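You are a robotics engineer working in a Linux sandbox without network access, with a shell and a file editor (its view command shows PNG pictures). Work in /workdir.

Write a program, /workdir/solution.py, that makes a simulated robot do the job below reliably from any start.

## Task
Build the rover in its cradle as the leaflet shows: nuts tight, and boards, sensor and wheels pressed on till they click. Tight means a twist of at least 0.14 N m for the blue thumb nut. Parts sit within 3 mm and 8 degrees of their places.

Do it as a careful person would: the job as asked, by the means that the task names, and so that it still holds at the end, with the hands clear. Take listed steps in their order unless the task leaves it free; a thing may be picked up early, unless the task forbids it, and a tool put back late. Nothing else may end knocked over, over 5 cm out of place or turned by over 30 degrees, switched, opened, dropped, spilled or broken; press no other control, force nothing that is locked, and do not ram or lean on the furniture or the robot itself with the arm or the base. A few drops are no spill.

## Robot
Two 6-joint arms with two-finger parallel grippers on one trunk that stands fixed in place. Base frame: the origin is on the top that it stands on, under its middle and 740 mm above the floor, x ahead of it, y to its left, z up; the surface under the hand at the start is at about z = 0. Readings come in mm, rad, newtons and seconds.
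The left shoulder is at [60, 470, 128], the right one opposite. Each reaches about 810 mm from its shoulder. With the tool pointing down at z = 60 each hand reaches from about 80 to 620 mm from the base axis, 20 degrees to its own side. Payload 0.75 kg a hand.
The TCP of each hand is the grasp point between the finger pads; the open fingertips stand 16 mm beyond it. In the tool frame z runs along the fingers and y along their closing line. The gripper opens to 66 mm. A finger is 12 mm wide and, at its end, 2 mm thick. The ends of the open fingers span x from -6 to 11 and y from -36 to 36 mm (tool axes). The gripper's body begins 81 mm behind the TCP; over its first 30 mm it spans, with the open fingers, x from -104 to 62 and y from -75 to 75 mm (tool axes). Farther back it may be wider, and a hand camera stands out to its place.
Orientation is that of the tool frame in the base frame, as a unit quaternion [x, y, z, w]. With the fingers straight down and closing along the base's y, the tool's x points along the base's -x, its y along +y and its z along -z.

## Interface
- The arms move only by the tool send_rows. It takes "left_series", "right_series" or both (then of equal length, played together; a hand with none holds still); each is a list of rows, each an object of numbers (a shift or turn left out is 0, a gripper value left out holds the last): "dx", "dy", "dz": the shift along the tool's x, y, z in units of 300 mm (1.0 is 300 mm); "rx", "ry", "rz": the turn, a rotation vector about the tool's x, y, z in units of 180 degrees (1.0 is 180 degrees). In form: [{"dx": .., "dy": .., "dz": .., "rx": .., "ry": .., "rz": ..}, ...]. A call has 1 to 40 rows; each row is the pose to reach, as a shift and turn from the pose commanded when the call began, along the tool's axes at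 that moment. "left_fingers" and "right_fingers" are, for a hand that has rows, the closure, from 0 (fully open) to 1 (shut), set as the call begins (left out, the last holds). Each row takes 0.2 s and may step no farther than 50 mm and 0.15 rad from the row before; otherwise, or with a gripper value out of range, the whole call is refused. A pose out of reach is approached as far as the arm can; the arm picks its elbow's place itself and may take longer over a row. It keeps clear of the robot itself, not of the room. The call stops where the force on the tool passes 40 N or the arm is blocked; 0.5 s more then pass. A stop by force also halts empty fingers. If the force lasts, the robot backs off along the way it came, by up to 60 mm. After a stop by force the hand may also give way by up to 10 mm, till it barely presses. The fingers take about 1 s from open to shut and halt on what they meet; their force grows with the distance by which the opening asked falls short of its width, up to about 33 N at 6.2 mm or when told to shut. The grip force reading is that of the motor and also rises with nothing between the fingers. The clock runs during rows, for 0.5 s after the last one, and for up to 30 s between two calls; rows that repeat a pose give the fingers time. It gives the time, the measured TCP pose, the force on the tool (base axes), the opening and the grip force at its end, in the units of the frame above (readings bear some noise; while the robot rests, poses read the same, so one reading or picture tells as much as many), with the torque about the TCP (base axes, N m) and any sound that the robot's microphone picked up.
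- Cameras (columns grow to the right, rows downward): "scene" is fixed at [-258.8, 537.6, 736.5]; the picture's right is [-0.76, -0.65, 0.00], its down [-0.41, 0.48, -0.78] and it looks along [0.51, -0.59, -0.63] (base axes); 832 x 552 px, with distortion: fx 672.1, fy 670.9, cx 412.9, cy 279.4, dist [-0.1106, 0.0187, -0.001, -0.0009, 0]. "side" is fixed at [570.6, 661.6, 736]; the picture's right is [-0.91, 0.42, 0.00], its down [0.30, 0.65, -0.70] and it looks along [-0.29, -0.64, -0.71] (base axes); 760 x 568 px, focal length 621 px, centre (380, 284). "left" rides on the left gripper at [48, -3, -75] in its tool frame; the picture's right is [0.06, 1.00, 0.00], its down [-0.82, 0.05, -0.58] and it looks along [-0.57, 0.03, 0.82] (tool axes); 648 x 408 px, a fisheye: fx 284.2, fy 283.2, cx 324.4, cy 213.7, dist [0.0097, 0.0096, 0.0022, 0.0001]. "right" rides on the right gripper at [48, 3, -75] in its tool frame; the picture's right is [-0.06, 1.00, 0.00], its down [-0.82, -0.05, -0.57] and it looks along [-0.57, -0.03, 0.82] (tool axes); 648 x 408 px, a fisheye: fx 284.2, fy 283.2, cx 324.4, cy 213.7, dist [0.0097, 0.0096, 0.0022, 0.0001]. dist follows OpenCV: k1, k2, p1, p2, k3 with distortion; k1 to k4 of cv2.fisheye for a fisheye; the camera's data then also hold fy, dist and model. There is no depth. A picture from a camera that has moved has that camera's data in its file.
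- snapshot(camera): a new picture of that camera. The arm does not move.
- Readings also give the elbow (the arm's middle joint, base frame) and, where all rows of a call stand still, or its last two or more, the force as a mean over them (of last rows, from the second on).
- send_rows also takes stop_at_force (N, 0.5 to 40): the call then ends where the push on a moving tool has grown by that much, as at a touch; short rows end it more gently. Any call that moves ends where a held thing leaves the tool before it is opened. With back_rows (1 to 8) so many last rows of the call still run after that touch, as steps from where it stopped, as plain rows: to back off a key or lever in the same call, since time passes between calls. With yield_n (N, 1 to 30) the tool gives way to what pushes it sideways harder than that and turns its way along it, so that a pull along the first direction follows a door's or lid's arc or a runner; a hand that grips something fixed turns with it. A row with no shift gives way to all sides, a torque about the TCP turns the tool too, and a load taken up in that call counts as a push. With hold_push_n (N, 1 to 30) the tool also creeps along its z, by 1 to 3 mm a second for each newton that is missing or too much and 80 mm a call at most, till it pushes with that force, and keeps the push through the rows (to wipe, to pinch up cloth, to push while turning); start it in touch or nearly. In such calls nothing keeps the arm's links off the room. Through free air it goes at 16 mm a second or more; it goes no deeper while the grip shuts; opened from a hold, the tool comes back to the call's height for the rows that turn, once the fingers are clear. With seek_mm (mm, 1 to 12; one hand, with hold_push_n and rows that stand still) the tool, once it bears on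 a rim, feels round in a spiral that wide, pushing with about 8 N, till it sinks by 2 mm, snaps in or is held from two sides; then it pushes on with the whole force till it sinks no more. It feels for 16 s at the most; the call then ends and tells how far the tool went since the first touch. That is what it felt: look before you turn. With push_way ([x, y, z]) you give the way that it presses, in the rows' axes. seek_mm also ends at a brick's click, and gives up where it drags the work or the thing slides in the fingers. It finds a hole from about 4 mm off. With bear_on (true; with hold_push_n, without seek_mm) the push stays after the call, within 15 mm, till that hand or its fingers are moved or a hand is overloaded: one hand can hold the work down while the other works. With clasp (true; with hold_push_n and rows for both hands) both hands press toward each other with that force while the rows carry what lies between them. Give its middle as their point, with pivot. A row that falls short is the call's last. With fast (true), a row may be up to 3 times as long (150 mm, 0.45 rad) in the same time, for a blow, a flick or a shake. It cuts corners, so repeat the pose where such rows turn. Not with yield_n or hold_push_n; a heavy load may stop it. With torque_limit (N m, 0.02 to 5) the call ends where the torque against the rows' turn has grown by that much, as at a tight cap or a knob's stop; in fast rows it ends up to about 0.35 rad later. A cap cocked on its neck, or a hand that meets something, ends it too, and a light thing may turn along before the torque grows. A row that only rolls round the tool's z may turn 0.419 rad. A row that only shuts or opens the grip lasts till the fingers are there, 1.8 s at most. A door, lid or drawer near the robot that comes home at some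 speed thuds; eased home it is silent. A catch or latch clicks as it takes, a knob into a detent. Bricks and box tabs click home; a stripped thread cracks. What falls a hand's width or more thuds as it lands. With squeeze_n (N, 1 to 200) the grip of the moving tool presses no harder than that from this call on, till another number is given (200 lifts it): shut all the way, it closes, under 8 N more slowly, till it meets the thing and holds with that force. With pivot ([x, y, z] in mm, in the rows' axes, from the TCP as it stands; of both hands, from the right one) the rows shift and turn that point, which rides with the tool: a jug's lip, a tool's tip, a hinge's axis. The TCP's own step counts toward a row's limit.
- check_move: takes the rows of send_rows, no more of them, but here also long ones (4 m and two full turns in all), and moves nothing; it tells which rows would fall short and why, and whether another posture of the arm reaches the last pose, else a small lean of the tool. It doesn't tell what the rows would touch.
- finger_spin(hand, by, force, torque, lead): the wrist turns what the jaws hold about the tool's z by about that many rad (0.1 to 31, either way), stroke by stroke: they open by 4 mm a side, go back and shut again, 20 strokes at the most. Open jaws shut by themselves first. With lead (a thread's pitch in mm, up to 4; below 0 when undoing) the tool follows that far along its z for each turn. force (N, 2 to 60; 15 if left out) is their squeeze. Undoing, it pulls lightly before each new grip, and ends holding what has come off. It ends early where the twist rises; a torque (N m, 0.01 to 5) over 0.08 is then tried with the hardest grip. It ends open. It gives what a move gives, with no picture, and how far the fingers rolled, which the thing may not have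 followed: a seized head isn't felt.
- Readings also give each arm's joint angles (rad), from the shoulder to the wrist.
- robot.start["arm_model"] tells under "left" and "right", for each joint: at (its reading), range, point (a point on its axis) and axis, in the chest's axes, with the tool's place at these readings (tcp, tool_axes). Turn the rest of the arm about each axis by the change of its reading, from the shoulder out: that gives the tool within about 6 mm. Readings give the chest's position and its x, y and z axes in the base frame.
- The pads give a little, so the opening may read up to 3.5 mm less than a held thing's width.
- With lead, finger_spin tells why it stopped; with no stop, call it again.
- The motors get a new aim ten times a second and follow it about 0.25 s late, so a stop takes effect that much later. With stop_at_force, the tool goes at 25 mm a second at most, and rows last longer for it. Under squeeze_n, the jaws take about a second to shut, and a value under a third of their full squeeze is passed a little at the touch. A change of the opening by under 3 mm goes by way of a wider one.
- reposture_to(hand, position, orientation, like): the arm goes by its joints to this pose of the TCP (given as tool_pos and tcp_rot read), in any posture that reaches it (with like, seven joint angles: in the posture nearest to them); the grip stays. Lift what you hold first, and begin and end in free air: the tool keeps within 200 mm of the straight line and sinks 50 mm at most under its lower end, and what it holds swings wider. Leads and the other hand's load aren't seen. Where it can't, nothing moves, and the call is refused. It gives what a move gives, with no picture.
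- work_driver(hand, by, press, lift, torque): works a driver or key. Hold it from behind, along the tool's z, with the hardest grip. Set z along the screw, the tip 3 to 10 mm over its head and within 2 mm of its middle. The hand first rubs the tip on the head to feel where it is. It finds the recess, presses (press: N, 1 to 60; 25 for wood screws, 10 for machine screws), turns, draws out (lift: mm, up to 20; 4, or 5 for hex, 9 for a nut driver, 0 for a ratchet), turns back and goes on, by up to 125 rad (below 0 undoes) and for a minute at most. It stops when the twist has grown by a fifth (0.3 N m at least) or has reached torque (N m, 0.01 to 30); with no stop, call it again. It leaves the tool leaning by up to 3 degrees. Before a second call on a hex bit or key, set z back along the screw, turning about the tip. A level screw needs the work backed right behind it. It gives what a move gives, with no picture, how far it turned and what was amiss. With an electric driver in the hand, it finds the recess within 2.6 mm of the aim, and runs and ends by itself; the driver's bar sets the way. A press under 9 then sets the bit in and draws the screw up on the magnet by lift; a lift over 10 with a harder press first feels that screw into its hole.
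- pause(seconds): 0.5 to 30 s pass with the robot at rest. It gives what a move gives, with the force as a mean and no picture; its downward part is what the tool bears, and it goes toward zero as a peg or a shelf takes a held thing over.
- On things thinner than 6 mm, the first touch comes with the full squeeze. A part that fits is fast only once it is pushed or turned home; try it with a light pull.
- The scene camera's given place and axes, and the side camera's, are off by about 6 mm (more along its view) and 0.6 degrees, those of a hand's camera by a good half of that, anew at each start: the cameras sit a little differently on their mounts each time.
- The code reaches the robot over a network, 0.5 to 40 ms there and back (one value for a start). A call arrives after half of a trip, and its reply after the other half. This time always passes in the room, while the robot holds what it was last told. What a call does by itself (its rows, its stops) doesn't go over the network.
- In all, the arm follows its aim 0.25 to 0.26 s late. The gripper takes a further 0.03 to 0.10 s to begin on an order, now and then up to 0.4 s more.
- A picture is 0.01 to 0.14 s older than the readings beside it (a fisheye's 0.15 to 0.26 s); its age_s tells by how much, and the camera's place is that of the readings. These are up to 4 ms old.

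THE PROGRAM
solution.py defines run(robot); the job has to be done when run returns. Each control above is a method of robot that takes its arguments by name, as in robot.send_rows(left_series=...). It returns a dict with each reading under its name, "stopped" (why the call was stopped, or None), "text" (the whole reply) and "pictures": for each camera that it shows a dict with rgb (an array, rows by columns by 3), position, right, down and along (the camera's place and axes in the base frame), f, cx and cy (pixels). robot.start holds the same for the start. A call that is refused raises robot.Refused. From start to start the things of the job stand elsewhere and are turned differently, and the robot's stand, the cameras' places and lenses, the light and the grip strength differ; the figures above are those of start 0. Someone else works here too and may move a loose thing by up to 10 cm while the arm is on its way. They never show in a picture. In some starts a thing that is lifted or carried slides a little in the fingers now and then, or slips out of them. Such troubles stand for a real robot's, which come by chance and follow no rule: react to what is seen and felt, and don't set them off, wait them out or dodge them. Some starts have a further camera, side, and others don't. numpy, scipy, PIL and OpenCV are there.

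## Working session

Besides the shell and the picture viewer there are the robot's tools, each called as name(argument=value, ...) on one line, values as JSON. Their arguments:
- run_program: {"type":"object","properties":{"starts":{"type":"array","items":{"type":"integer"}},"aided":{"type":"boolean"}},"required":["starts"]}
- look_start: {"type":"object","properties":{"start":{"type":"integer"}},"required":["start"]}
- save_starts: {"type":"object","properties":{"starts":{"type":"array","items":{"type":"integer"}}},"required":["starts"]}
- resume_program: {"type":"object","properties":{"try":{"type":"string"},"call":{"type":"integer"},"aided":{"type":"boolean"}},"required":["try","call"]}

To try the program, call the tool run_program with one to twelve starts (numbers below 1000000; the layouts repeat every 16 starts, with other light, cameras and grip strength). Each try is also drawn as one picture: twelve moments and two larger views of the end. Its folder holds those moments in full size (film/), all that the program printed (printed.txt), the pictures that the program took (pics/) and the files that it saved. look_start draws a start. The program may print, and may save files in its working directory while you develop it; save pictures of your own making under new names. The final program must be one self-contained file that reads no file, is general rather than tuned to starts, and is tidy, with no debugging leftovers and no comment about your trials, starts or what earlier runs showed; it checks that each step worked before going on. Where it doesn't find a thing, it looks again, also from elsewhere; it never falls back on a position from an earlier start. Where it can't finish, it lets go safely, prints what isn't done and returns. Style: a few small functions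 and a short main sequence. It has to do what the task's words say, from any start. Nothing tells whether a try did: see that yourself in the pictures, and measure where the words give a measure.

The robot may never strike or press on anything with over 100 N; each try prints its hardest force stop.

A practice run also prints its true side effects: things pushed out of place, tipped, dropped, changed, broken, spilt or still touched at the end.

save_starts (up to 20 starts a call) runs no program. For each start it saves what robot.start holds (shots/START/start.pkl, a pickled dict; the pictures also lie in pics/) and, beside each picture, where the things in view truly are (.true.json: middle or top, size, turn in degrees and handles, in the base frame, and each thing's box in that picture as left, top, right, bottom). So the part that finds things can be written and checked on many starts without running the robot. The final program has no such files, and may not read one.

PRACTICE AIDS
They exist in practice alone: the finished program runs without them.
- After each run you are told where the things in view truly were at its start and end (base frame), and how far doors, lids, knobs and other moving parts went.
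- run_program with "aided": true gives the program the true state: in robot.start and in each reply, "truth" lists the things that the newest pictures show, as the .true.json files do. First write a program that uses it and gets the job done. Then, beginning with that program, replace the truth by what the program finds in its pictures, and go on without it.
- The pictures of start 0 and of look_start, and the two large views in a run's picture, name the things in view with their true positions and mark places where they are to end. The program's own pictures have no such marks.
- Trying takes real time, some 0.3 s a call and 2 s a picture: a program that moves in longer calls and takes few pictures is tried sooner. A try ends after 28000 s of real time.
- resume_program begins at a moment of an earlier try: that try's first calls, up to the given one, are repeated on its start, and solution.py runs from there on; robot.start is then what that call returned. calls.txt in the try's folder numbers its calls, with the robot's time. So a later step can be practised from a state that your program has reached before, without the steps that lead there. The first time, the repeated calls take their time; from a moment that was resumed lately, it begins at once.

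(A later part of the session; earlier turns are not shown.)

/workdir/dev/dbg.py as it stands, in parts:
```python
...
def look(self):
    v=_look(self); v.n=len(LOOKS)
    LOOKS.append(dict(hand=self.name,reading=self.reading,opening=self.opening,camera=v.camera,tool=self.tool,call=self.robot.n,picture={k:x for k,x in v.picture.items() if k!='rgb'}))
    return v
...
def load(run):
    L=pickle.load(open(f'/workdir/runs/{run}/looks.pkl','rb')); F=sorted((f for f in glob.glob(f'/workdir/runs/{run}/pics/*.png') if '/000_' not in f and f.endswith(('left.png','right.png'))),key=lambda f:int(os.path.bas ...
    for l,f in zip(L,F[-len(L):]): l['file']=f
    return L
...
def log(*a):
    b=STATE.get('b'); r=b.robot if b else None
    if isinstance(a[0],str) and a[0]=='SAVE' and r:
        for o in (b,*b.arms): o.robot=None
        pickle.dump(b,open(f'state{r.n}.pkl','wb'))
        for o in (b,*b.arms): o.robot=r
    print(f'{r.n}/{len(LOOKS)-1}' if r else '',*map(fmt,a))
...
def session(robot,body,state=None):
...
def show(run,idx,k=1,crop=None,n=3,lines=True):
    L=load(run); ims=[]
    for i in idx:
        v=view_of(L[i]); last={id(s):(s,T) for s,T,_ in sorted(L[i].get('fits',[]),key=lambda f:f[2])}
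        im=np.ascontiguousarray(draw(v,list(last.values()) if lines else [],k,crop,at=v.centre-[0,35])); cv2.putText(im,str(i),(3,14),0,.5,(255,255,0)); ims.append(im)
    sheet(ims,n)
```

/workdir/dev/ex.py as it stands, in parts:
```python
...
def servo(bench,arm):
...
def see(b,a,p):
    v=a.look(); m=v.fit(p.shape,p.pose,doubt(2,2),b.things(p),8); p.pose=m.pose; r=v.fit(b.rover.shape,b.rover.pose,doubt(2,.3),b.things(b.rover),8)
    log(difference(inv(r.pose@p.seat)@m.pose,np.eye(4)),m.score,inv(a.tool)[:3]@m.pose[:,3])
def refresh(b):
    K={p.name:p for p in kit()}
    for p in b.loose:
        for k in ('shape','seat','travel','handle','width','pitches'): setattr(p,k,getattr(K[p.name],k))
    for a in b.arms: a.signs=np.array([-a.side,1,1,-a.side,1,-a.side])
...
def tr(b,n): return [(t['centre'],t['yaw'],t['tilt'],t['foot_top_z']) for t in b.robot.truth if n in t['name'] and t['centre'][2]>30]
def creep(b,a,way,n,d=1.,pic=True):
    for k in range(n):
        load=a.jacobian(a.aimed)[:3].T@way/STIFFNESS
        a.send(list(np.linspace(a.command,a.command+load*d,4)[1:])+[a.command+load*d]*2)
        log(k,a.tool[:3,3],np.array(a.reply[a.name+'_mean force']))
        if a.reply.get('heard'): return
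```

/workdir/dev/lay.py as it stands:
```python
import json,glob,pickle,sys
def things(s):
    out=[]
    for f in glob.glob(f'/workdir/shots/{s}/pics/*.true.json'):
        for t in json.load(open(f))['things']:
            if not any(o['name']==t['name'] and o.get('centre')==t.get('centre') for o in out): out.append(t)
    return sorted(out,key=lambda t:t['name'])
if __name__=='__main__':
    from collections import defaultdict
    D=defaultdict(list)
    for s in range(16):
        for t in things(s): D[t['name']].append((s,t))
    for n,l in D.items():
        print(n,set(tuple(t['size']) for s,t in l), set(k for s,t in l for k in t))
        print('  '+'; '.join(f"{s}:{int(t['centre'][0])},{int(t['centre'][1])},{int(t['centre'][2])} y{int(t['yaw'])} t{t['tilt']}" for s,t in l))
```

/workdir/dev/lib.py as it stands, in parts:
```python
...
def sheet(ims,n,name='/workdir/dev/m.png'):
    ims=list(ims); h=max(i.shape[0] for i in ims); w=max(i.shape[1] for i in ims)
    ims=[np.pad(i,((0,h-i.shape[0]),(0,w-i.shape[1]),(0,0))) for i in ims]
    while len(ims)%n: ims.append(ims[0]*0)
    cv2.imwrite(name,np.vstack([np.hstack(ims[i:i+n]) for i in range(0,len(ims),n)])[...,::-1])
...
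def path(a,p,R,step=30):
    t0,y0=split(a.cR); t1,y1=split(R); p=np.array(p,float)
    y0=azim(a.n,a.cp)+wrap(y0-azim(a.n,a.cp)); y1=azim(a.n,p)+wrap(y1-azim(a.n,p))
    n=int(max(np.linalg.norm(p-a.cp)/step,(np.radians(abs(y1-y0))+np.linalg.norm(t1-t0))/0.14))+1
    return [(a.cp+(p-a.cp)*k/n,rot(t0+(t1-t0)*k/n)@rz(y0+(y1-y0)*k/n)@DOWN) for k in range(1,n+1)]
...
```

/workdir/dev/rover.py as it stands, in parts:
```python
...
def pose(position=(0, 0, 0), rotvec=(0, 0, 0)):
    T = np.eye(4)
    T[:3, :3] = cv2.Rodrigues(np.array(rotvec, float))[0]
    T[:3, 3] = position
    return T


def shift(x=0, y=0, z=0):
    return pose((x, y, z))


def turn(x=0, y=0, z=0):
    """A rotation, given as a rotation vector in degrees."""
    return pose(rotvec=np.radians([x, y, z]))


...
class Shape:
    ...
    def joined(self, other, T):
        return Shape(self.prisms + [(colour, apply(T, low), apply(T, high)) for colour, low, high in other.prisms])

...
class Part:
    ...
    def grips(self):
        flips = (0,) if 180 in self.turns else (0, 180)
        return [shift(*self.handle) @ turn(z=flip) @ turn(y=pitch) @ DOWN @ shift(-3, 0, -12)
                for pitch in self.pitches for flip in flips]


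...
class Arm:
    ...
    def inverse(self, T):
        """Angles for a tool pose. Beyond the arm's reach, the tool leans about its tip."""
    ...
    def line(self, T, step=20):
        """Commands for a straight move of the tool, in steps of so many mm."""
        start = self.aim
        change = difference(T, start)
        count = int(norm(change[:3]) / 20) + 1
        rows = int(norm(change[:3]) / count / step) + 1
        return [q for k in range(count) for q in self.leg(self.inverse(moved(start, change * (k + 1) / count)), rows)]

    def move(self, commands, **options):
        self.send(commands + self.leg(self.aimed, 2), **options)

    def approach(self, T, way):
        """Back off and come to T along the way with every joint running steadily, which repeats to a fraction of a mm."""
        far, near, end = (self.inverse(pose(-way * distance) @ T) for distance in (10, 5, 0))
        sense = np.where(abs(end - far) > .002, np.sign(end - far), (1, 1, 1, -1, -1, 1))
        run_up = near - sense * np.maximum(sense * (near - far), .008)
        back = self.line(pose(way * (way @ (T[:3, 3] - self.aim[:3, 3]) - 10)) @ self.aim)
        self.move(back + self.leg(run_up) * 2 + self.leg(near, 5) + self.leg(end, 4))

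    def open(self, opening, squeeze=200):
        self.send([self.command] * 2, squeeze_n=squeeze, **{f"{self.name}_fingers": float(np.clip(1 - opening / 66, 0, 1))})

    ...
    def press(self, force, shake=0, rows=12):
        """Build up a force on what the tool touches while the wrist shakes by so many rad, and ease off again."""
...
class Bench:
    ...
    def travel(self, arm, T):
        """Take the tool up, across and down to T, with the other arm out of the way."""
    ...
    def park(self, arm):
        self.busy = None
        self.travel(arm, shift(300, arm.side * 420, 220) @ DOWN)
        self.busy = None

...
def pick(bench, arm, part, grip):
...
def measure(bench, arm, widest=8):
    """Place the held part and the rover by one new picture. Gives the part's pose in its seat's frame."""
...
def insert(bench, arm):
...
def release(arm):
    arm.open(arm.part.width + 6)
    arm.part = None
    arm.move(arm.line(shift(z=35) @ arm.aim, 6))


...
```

View /workdir/dev/m.png

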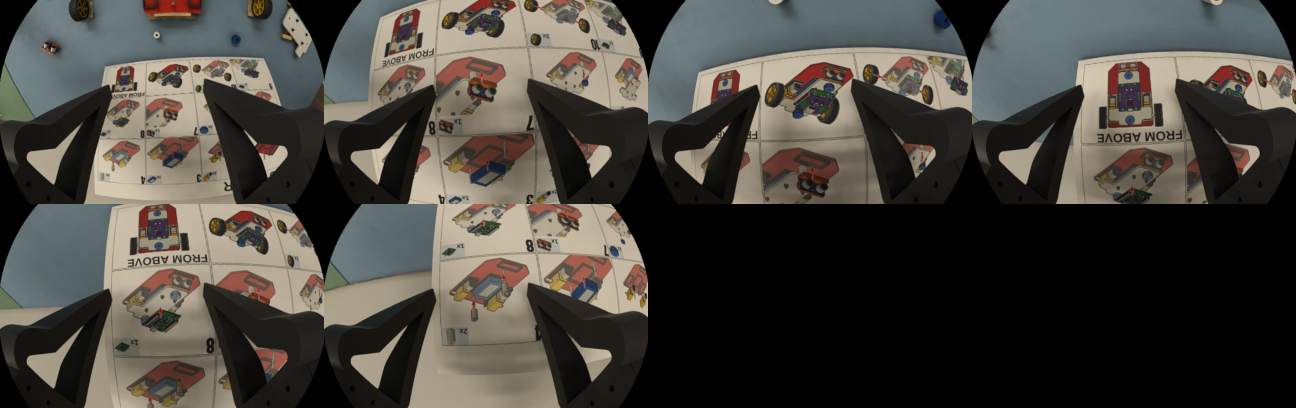

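```bash
cd /workdir/dev; python3 -c "
from lib import *
ims=[]
for h in ('left','right'):
    for c in pickle.load(open(f'../runs/005_start13/{h}.pkl','rb')):
        if 'wheel' in c['tag']: ims.append((255*(c['rgb']/255)**.7).astype('uint8')[60:330,150:500]); print(h,c['tag'],c['p'])
sheet(ims,4)"
```

```text
right wheel [ 378.2 -178.4   71.3]
right wheel [ 384.6 -194.1   75.6]
right wheel [ 363.8 -159.7   62.8]
right wheel [ 360.4 -202.3   61.7]
right wheel [ 378.7 -203.3   76.2]
right wheel [ 338.3 -204.9   57.6]
right wheel [ 371.9 -229.2   66. ]
right wheel [ 385.6 -214.    76.3]
right wheel [ 362.  -247.3   57.4]
right wheel [ 403.5 -232.2   66. ]
right wheel [ 394.1 -214.    76.9]
right wheel [ 415.7 -248.5   62.3]
right wheel [ 418.3 -207.6   66.5]
right wheel [ 400.7 -205.5   72.3]
right wheel [ 440.8 -203.2   61.4]
right wheel [ 406.9 -180.2   60.8]
right wheel [ 393.7 -194.2   72.4]
right wheel [ 418.3 -159.8   61.3]
```

View /workdir/dev/m.png

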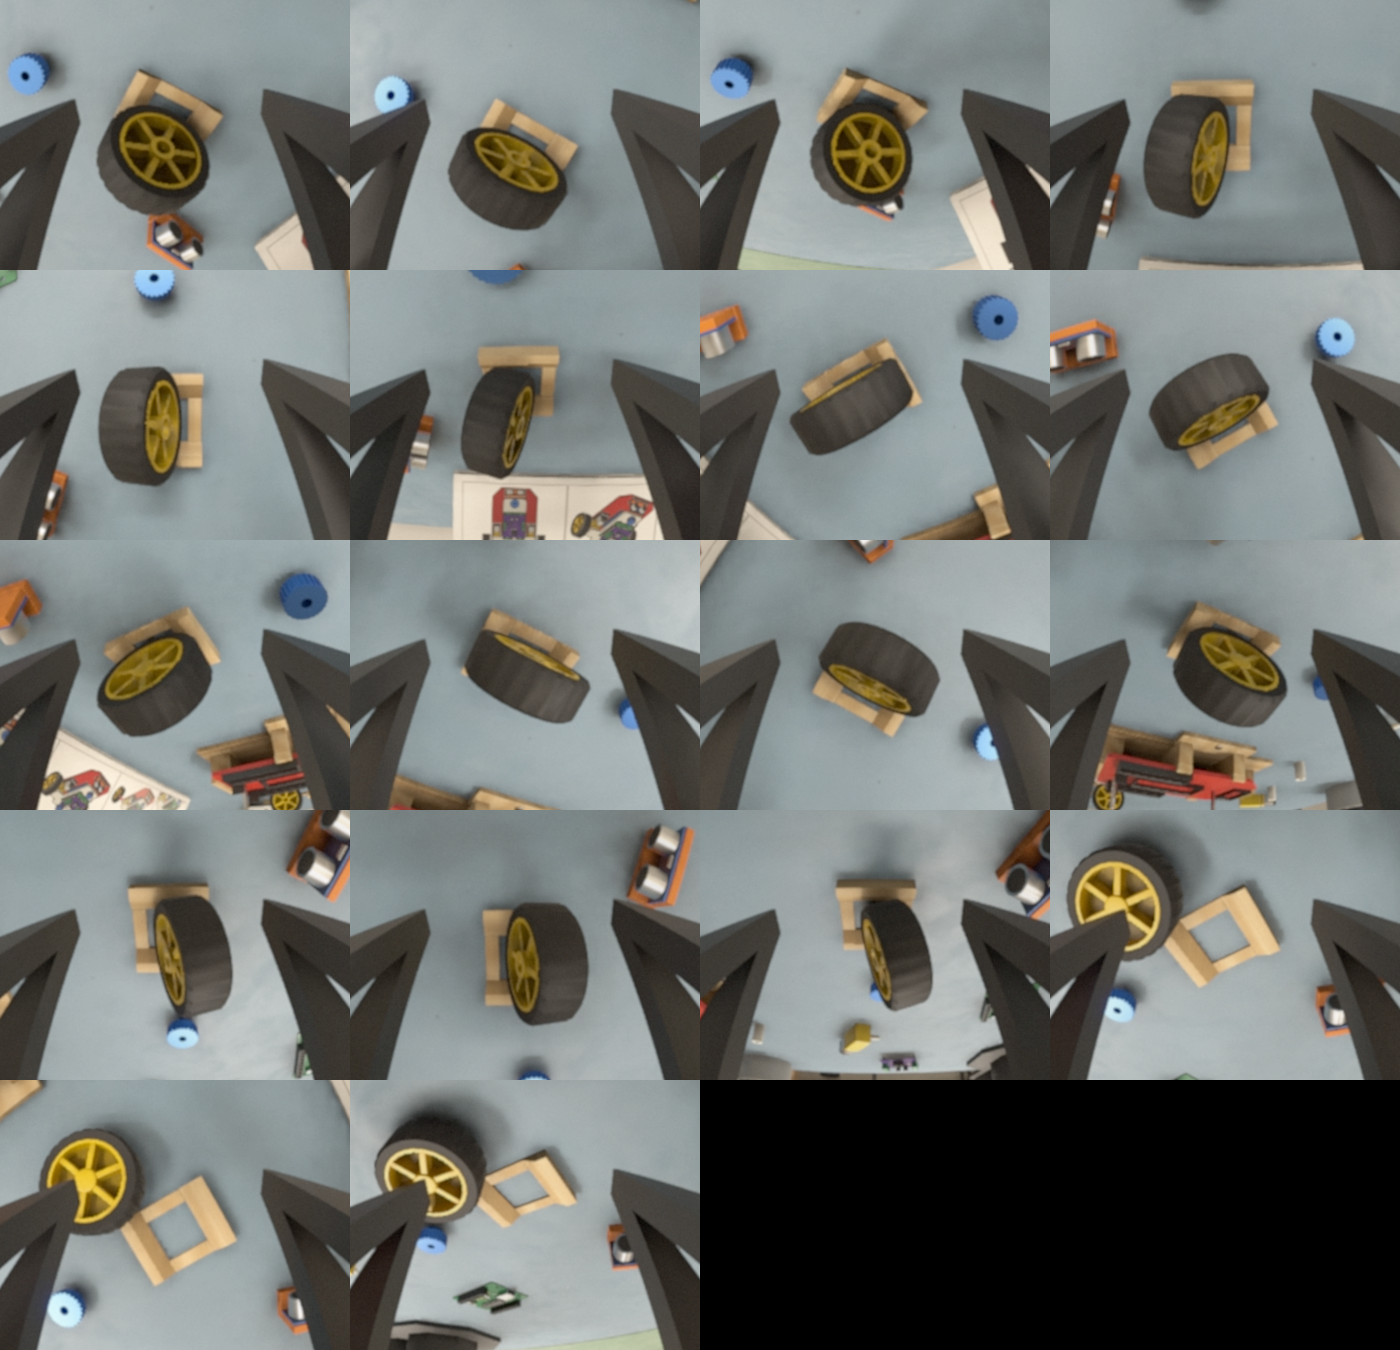

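```bash
cd /workdir; cat >> dev/ex.py <<'E'
def poke(b,a,p,at,n=10):
    a.open(0); see(b,a,p)
    a.approach(p.pose@shift(*at)@shift(z=16.4+3)@DOWN,-Z); see(b,a,p)
    creep(b,a,-Z,n,2)
    a.move(a.line(shift(z=25)@a.aim,4)); see(b,a,p)
E
cat > solution.py <<'E'
import sys; sys.path.insert(0,'/workdir/dev')
from ex import *
def body(b):
    refresh(b)
    a=b.arms[0]; p=a.part; way=servo(b,a)
    release(a); poke(b,a,p,(1,0,10))
    b.loose.remove(p); b.rover.shape=b.rover.shape.joined(p.shape,p.seat)
    b.park(a); log('SAVE'); print([p.name for p in b.loose])
    for a in b.arms: a.open(66)
    p=[p for p in b.loose if p.name=='right wheel'][0]; a=b.arms[0]
    log(p.pose)
    down=lambda T:min((T@turn(z=k) for k in range(360)),key=lambda T:-T[2,0])
    p.pose=down(p.pose); p.seat=down(p.seat)
    g=p.grips()[0]; log(p.pose@g)
    if (p.pose@g)[1,0]<0: g=shift(*p.handle)@turn(y=90)@turn(z=180)@DOWN@shift(-3,0,-12)
    else: g=shift(*p.handle)@turn(y=90)@DOWN@shift(-3,0,-12)
    for flip in (0,180):
        g=shift(*p.handle)@turn(y=90)@turn(z=flip)@DOWN@shift(-3,0,-12)
        if (p.pose@g)[1,0]>0: break
    log(p.pose@g,a.inverse(p.pose@g))
    pick(b,a,p,g); a.look(); log('SAVE')
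    b.travel(a,b.rover.pose@p.seat@shift(z=p.travel+15)@inv(a.hold))
    measure(b,a,16); measure(b,a); log(tr(b,'wheel'),tr(b,'motor'),tr(b,'chassis')); log('SAVE')
def run(robot): session(robot,body,('029_start3',620))
E
```

```text
(no output)
```

resume_program(try="029_start3", call=620, aided=true)

```text
start 3: the program ran to its end; ended at 1370 s after 47 calls; force stops 0; side effects: rv wheel1 is still touched; picture: runs/036_start3/film.png
truly, at the start (base frame, mm): gear motor middle [236.0, 207.0, 11.0], turned -150.0 degrees; spacer sleeve middle [113.0, -226.0, 11.0], turned -28.0 degrees; gear motor middle [86.0, -98.0, 11.0], turned 31.0 degrees; spacer sleeve middle [302.0, -129.0, 11.0], turned -116.0 degrees; battery pack middle [397.0, 116.0, 9.0], turned -107.0 degrees; rover deck middle [400.0, 319.0, 19.0], turned -81.0 degrees; rover wheel middle [340.0, 185.0, 27.0], turned 0.0 degrees; blue thumb nut middle [26.0, -352.0, 7.0], turned 151.0 degrees; rover wheel middle [340.0, -205.0, 27.0], turned 0.0 degrees; blue thumb nut middle [184.0, -248.0, 7.0], turned -61.0 degrees; rover controller board middle [180.0, -145.0, 5.0], turned -158.0 degrees; motor shield middle [280.0, -371.0, 10.0], turned -132.0 degrees; distance sensor middle [379.0, -301.0, 14.0], turned 35.0 degrees; rover chassis middle [289.0, -10.0, 45.0], turned -90.0 degrees; rover leaflet middle [602.0, 6.0, 133.0], turned -91.0 degrees
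truly, at the end (base frame, mm): gear motor middle [328.0, 39.0, 45.0], turned -180.0 degrees; gear motor middle [327.0, -60.0, 45.0], turned 9.0 degrees; battery pack middle [299.0, -11.0, 43.0], turned -90.0 degrees; rover deck middle [299.0, -11.0, 63.0], turned -91.0 degrees; rover wheel middle [340.0, 185.0, 27.0], turned 0.0 degrees; blue thumb nut middle [358.0, -11.0, 68.0], turned -173.0 degrees; rover wheel middle [348.0, -100.0, 48.0], turned -1.0 degrees; blue thumb nut middle [242.0, -10.0, 68.0], turned 145.0 degrees; rover controller board middle [300.0, -11.0, 71.0], turned -90.0 degrees; motor shield middle [299.0, -11.0, 80.0], turned -91.0 degrees; distance sensor middle [216.0, -10.0, 49.0], turned -91.0 degrees; rover chassis middle [288.0, -10.0, 45.0], turned -90.0 degrees; rover leaflet middle [602.0, 6.0, 133.0], turned -91.0 degrees
```

```bash
cd /workdir; tail -n +9 runs/036_start3/log.txt | cut -c1-250; cd dev; python3 -c "
from dbg import *
L=load('036_start3'); n=len(L); show('036_start3',[n-5,n-4,n-3,n-1],1,None,2)"
```

```text
640/8 [-0.9 -0.4 1.0 0.2 2.2 0.1] 0.95 [2.5 1.2 30.3]
641/8 0 [304.0 -13.4 99.0] [2.4 3.7 1.9]
642/8 1 [302.7 -14.4 97.7] [0.9 0.7 2.3]
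643/8 2 [302.8 -14.7 97.1] [-1.8 -4.6 2.6]
  ! 644 send_rows {'heard': 'snap'}
644/8 3 [302.6 -14.5 96.7] [-3.1 -7.1 3.6]
646/9 [-0.8 -0.1 0.1 0.4 1.8 0.0] 0.79 [1.6 0.2 56.5]
647/9 SAVE
['right wheel', 'left wheel']
649/9 [1.0 -0.0 -0.0 341.6 -0.0 0.0 -1.0 -195.2 0.0 1.0 0.0 26.6 0.0 0.0 0.0 1.0]
649/9 [0.0 -1.0 -0.0 341.6 1.0 0.0 0.0 -208.0 -0.0 -0.0 1.0 10.7 0.0 0.0 0.0 1.0]
649/9 [0.0 1.0 0.0 341.6 1.0 -0.0 -0.0 -207.8 -0.0 0.0 -1.0 34.7 0.0 0.0 0.0 1.0] [0.8 0.3 1.9 -0.6 56.5 133.6]
654/11 pick [-0.4 1.8 -0.4 -0.1 0.4 0.0] [-1.3 0.2 -0.9 -0.1 0.2 0.1]
656/12 pick [-0.8 -1.4 0.1 0.3 0.0 -0.0] [-0.3 0.5 -0.6 -0.1 0.1 0.1]
658/13 pick [1.1 0.9 -0.2 -0.2 0.1 0.1] [-0.9 -0.2 -0.8 -0.1 0.3 0.1]
660/14 pick [0.3 0.6 -0.0 0.2 0.2 0.1] [-1.3 -0.5 -0.7 -0.3 0.3 0.1]
662/14 closed [-0.1 -0.7 0.0 0.0 0.1 -0.0] 54.00
664/15 SAVE
666/16 miss [2.9 -0.2 22.8 0.1 0.1 0.6] 0.99 0.51 [0.1 -0.0 0.1 -0.0 -0.0 0.0] [0.7 0.1 1.8]
667/17 miss [2.9 -0.2 22.8 0.1 0.1 0.6] 0.99 0.50 [0.1 -0.0 0.1 -0.0 -0.0 0.0] [0.7 0.1 1.8]
667/17 [([348.0, -100.0, 48.0], -1.0, 90, [15.0, 81.0])] [([328.0, 39.0, 45.0], -180.0, 90, [34.0, 56.0]), ([327.0, -60.0, 45.0], 9.0, 90, [34.0, 56.0]), ([299.0, -11.0, 80.0], -91.0, 0, [70.0, 90.0])] [([288.0, -10.0, 45.0], -90.0, 0, [17.0, 72.0])]
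667/17 SAVE
real 59 cpu 4
```

View /workdir/dev/m.png

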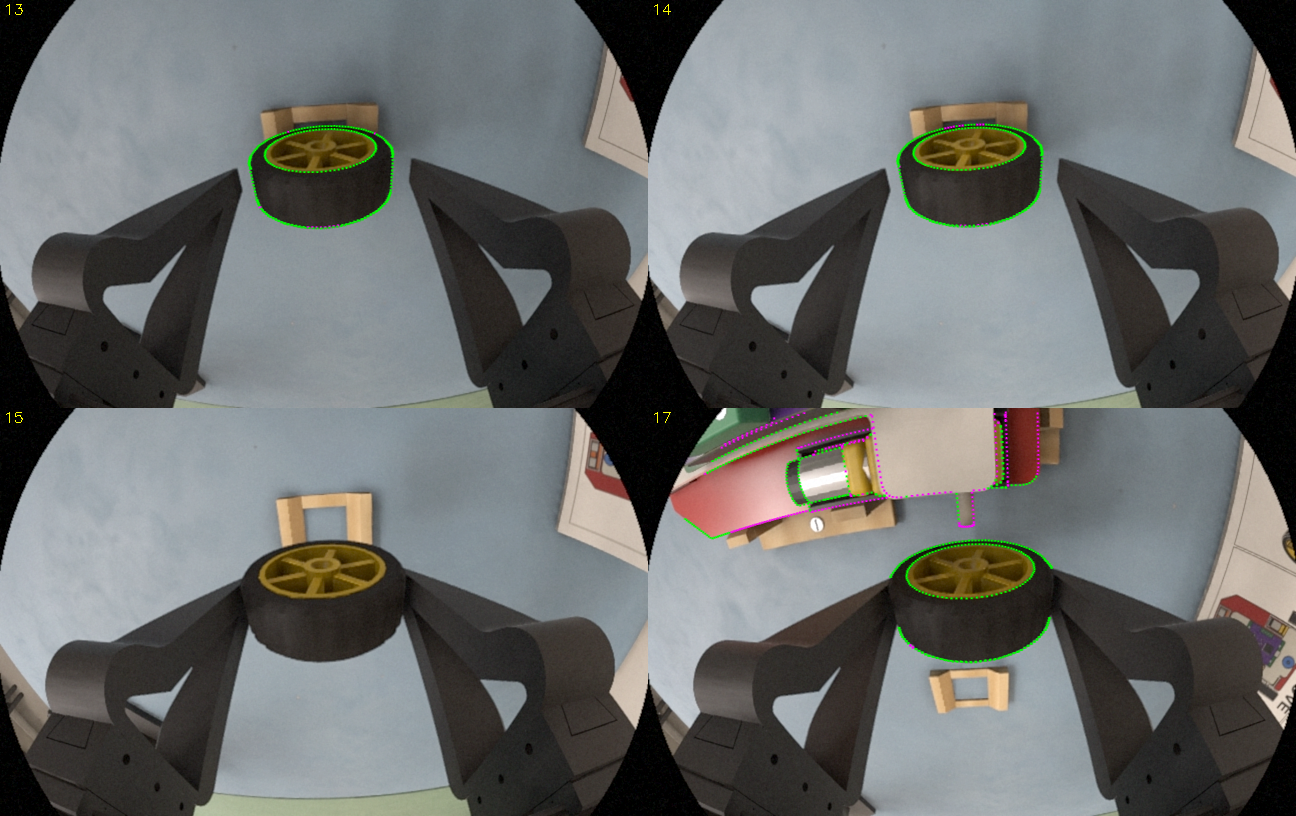

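```bash
cd /workdir; cat > solution.py <<'E'
import sys; sys.path.insert(0,'/workdir/dev')
from ex import *
def body(b):
    refresh(b)
    a=b.arms[0]; p=a.part; way=servo(b,a)
    release(a); poke(b,a,p,(1,0,10))
    b.loose.remove(p); b.rover.shape=b.rover.shape.joined(p.shape,p.seat)
    for a,p,out in zip(b.arms,list(b.loose),(-1,1)):
        b.park(a); a.open(66)
        down=lambda T:min((T@turn(z=k) for k in range(360)),key=lambda T:-T[2,0])
        p.pose=down(p.pose); p.seat=down(p.seat)
        for flip in (0,180):
            g=shift(*p.handle)@turn(y=90)@turn(z=flip)@DOWN@shift(-3,0,-12)
            if (p.pose@g)[1,0]*a.side*out>0: break
        pick(b,a,p,g); log('SAVE')
        way=servo(b,a); log(tr(b,'wheel'))
        m=measure(b,a)
        if m[2]>p.travel-2: a.press(3*way,.012); m=measure(b,a)
        for k in range(10):
            creep(b,a,way,1,1.5); h=a.reply.get('heard'); measure(b,a)
            if h: break
        log(tr(b,'wheel'),tr(b,'gear'),tr(b,'chassis'))
        release(a); see(b,a,p); log(tr(b,'wheel'),tr(b,'gear'),tr(b,'chassis'))
def run(robot): session(robot,body,('029_start3',620))
E
```

```text
(no output)
```

resume_program(try="029_start3", call=620, aided=true)

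```text
start 3: the program ran to its end; ended at 1434 s after 85 calls; force stops 0; side effects: rv wheel0 is still touched; picture: runs/037_start3/film.png
truly, at the start (base frame, mm): gear motor middle [236.0, 207.0, 11.0], turned -150.0 degrees; spacer sleeve middle [113.0, -226.0, 11.0], turned -28.0 degrees; gear motor middle [86.0, -98.0, 11.0], turned 31.0 degrees; spacer sleeve middle [302.0, -129.0, 11.0], turned -116.0 degrees; battery pack middle [397.0, 116.0, 9.0], turned -107.0 degrees; rover deck middle [400.0, 319.0, 19.0], turned -81.0 degrees; rover wheel middle [340.0, 185.0, 27.0], turned 0.0 degrees; blue thumb nut middle [26.0, -352.0, 7.0], turned 151.0 degrees; rover wheel middle [340.0, -205.0, 27.0], turned 0.0 degrees; blue thumb nut middle [184.0, -248.0, 7.0], turned -61.0 degrees; rover controller board middle [180.0, -145.0, 5.0], turned -158.0 degrees; motor shield middle [280.0, -371.0, 10.0], turned -132.0 degrees; distance sensor middle [379.0, -301.0, 14.0], turned 35.0 degrees; rover chassis middle [289.0, -10.0, 45.0], turned -90.0 degrees; rover leaflet middle [602.0, 6.0, 133.0], turned -91.0 degrees
truly, at the end (base frame, mm): gear motor middle [328.0, 39.0, 45.0], turned -180.0 degrees; spacer sleeve middle [357.0, -12.0, 45.0], turned -42.0 degrees; gear motor middle [326.0, -60.0, 45.0], turned 88.0 degrees; spacer sleeve middle [242.0, -10.0, 45.0], turned -115.0 degrees; battery pack middle [299.0, -11.0, 43.0], turned -91.0 degrees; rover deck middle [299.0, -11.0, 63.0], turned -91.0 degrees; rover wheel middle [356.0, 75.0, 45.0], turned 3.0 degrees; blue thumb nut middle [358.0, -11.0, 68.0], turned -173.0 degrees; rover wheel middle [347.0, -79.0, 45.0], turned 0.0 degrees; blue thumb nut middle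 [242.0, -10.0, 68.0], turned 144.0 degrees; rover controller board middle [300.0, -11.0, 71.0], turned -91.0 degrees; motor shield middle [299.0, -11.0, 80.0], turned -91.0 degrees; distance sensor middle [216.0, -10.0, 49.0], turned -91.0 degrees; rover chassis middle [288.0, -10.0, 45.0], turned -91.0 degrees; rover leaflet middle [602.0, 6.0, 133.0], turned -91.0 degrees
```

```bash
cd /workdir; grep -v pick runs/037_start3/log.txt | awk '/closed/{f=1} f' | cut -c1-250
```

```text
651/9 closed [0.8 0.0 0.3 0.5 -0.4 -0.1] 54.00
652/9 SAVE
654/10 miss [3.4 0.3 22.8 0.2 -0.0 0.4] 0.99 0.50 [0.3 -0.1 -0.3 0.0 0.1 -0.1] [-0.2 -1.5 0.9]
656/11 miss [0.7 0.9 15.1 0.2 0.1 0.2] 0.98 0.52 [0.3 -0.1 -0.3 -0.0 0.1 -0.1] [-4.7 -6.2 -0.7]
658/12 miss [-0.3 -0.8 11.1 -0.2 -0.2 -0.2] 0.98 0.46 [0.3 -0.1 -0.3 -0.0 0.1 -0.2] [-3.4 -4.0 -0.5]
660/13 miss [0.2 -0.0 10.9 0.1 0.2 0.0] 0.97 0.47 [0.3 -0.1 -0.3 -0.0 0.1 -0.2] [-5.0 -6.4 -1.0]
662/14 miss [0.6 -0.2 5.7 -0.7 -1.3 0.1] 0.96 0.39 [0.3 -0.1 -0.3 -0.1 -0.2 -0.4] [-4.5 -5.2 -2.4]
662/14 [([348.0, -82.0, 46.0], 5.0, 91, [13.0, 79.0])]
663/15 miss [0.6 -0.2 5.7 -0.7 -1.3 0.1] 0.95 0.37 [0.2 -0.1 -0.3 -0.1 -0.2 -0.4] [-4.5 -5.2 -2.4]
664/15 0 [351.2 -86.2 54.9] [-2.4 -5.8 -0.6]
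665/16 miss [0.5 -0.1 5.6 -0.9 -1.4 0.2] 0.96 0.37 [0.2 -0.1 -0.3 -0.1 -0.2 -0.4] [-2.9 -4.9 -1.9]
666/16 0 [350.8 -84.8 54.8] [-4.1 -8.8 -2.1]
667/17 miss [0.2 0.0 3.8 -0.9 -1.8 -0.0] 0.96 0.41 [0.2 -0.1 -0.3 -0.0 -0.2 -0.4] [-4.1 -9.2 -2.5]
668/17 0 [350.6 -83.7 55.0] [-2.7 -9.4 -2.2]
669/18 miss [0.2 0.1 2.8 -0.9 -2.0 0.0] 0.96 0.40 [0.2 -0.1 -0.3 -0.1 -0.2 -0.4] [-3.2 -8.9 -2.7]
  ! 670 send_rows {'heard': 'snap'}
670/18 0 [350.7 -82.0 55.0] [-1.1 -8.7 -2.2]
671/19 miss [-0.4 -0.1 1.2 -0.7 -2.6 0.4] 0.96 0.47 [0.2 -0.1 -0.2 -0.0 -0.1 -0.4] [-0.3 -8.4 -2.3]
671/19 [([348.0, -77.0, 46.0], 9.0, 92, [13.0, 80.0])] [([327.0, 40.0, 45.0], 93.0, 91, [34.0, 57.0]), ([327.0, -58.0, 46.0], -59.0, 90, [35.0, 58.0])] [([288.0, -9.0, 45.0], -90.0, 1, [17.0, 73.0])]
674/20 [-1.4 0.3 2.0 -0.7 -1.0 -0.3] 0.92 [12.1 3.4 42.9]
674/20 [([347.0, -79.0, 45.0], 0.0, 90, [12.0, 78.0])] [([328.0, 39.0, 45.0], -180.0, 90, [34.0, 56.0]), ([326.0, -60.0, 45.0], 88.0, 90, [34.0, 57.0])] [([288.0, -10.0, 45.0], -91.0, 0, [17.0, 72.0])]
687/24 closed [0.1 -0.5 0.1 0.1 -0.1 -0.0] 54.00
688/24 SAVE
690/25 miss [16.5 -0.9 15.8 1.2 -2.8 -1.3] 0.93 0.51 [0.2 0.1 -0.1 0.1 0.2 -0.2] [4.9 -4.1 13.3]
692/26 miss [1.6 8.2 22.8 1.7 -1.3 -0.2] 0.82 0.55 [0.3 0.0 2.6 0.0 -1.0 -0.3] [3.0 6.4 2.7]
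694/27 miss [2.6 11.6 20.5 1.7 0.1 -0.2] 0.86 0.58 [0.3 -0.0 2.5 -0.0 -1.0 -0.3] [-3.5 19.3 3.1]
696/28 miss [1.5 10.6 19.3 1.8 0.1 -0.1] 0.87 0.59 [0.3 0.0 2.6 -0.1 -1.0 -0.3] [-2.9 22.6 4.0]
698/29 miss [0.6 10.1 18.2 1.6 0.2 0.0] 0.88 0.55 [0.3 0.0 2.6 -0.0 -1.0 -0.3] [-1.5 25.4 4.6]
700/30 miss [-0.5 9.7 16.8 1.5 -0.0 -0.2] 0.88 0.53 [0.3 0.0 2.6 -0.1 -1.0 -0.3] [3.5 20.6 5.7]
702/31 miss [-0.6 9.0 16.3 1.3 0.2 -0.1] 0.85 0.55 [0.3 0.0 2.6 -0.1 -1.0 -0.2] [3.9 25.3 5.1]
704/32 miss [-0.8 7.1 16.1 1.1 0.2 0.2] 0.86 0.53 [0.3 0.0 2.6 0.0 -1.0 -0.2] [3.3 27.9 3.9]
  ! 705 send_rows {'stopped': 'stopped in row 9 (left hand): the arm was blocked (hand on the other arm); the commanded pose is now the measured one'}
Traceback (most recent call last):
  File "/workdir/dev/rover.py", line 662, in approach
    self.move(back + self.leg(run_up) * 2 + self.leg(near, 5) + self.leg(end, 4))
    ~~~~~~~~~^^^^^^^^^^^^^^^^^^^^^^^^^^^^^^^^^^^^^^^^^^^^^^^^^^^^^^^^^^^^^^^^^^^^
  File "/workdir/dev/rover.py", line 654, in move
    self.send(commands + self.leg(self.aimed, 2), **options)
    ~~~~~~~~~^^^^^^^^^^^^^^^^^^^^^^^^^^^^^^^^^^^^^^^^^^^^^^^
  File "/workdir/dev/rover.py", line 624, in send
    raise Setback(f"the {self.name} arm was stopped")
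rover.Setback: the left arm was stopped
real 122 cpu 9
```

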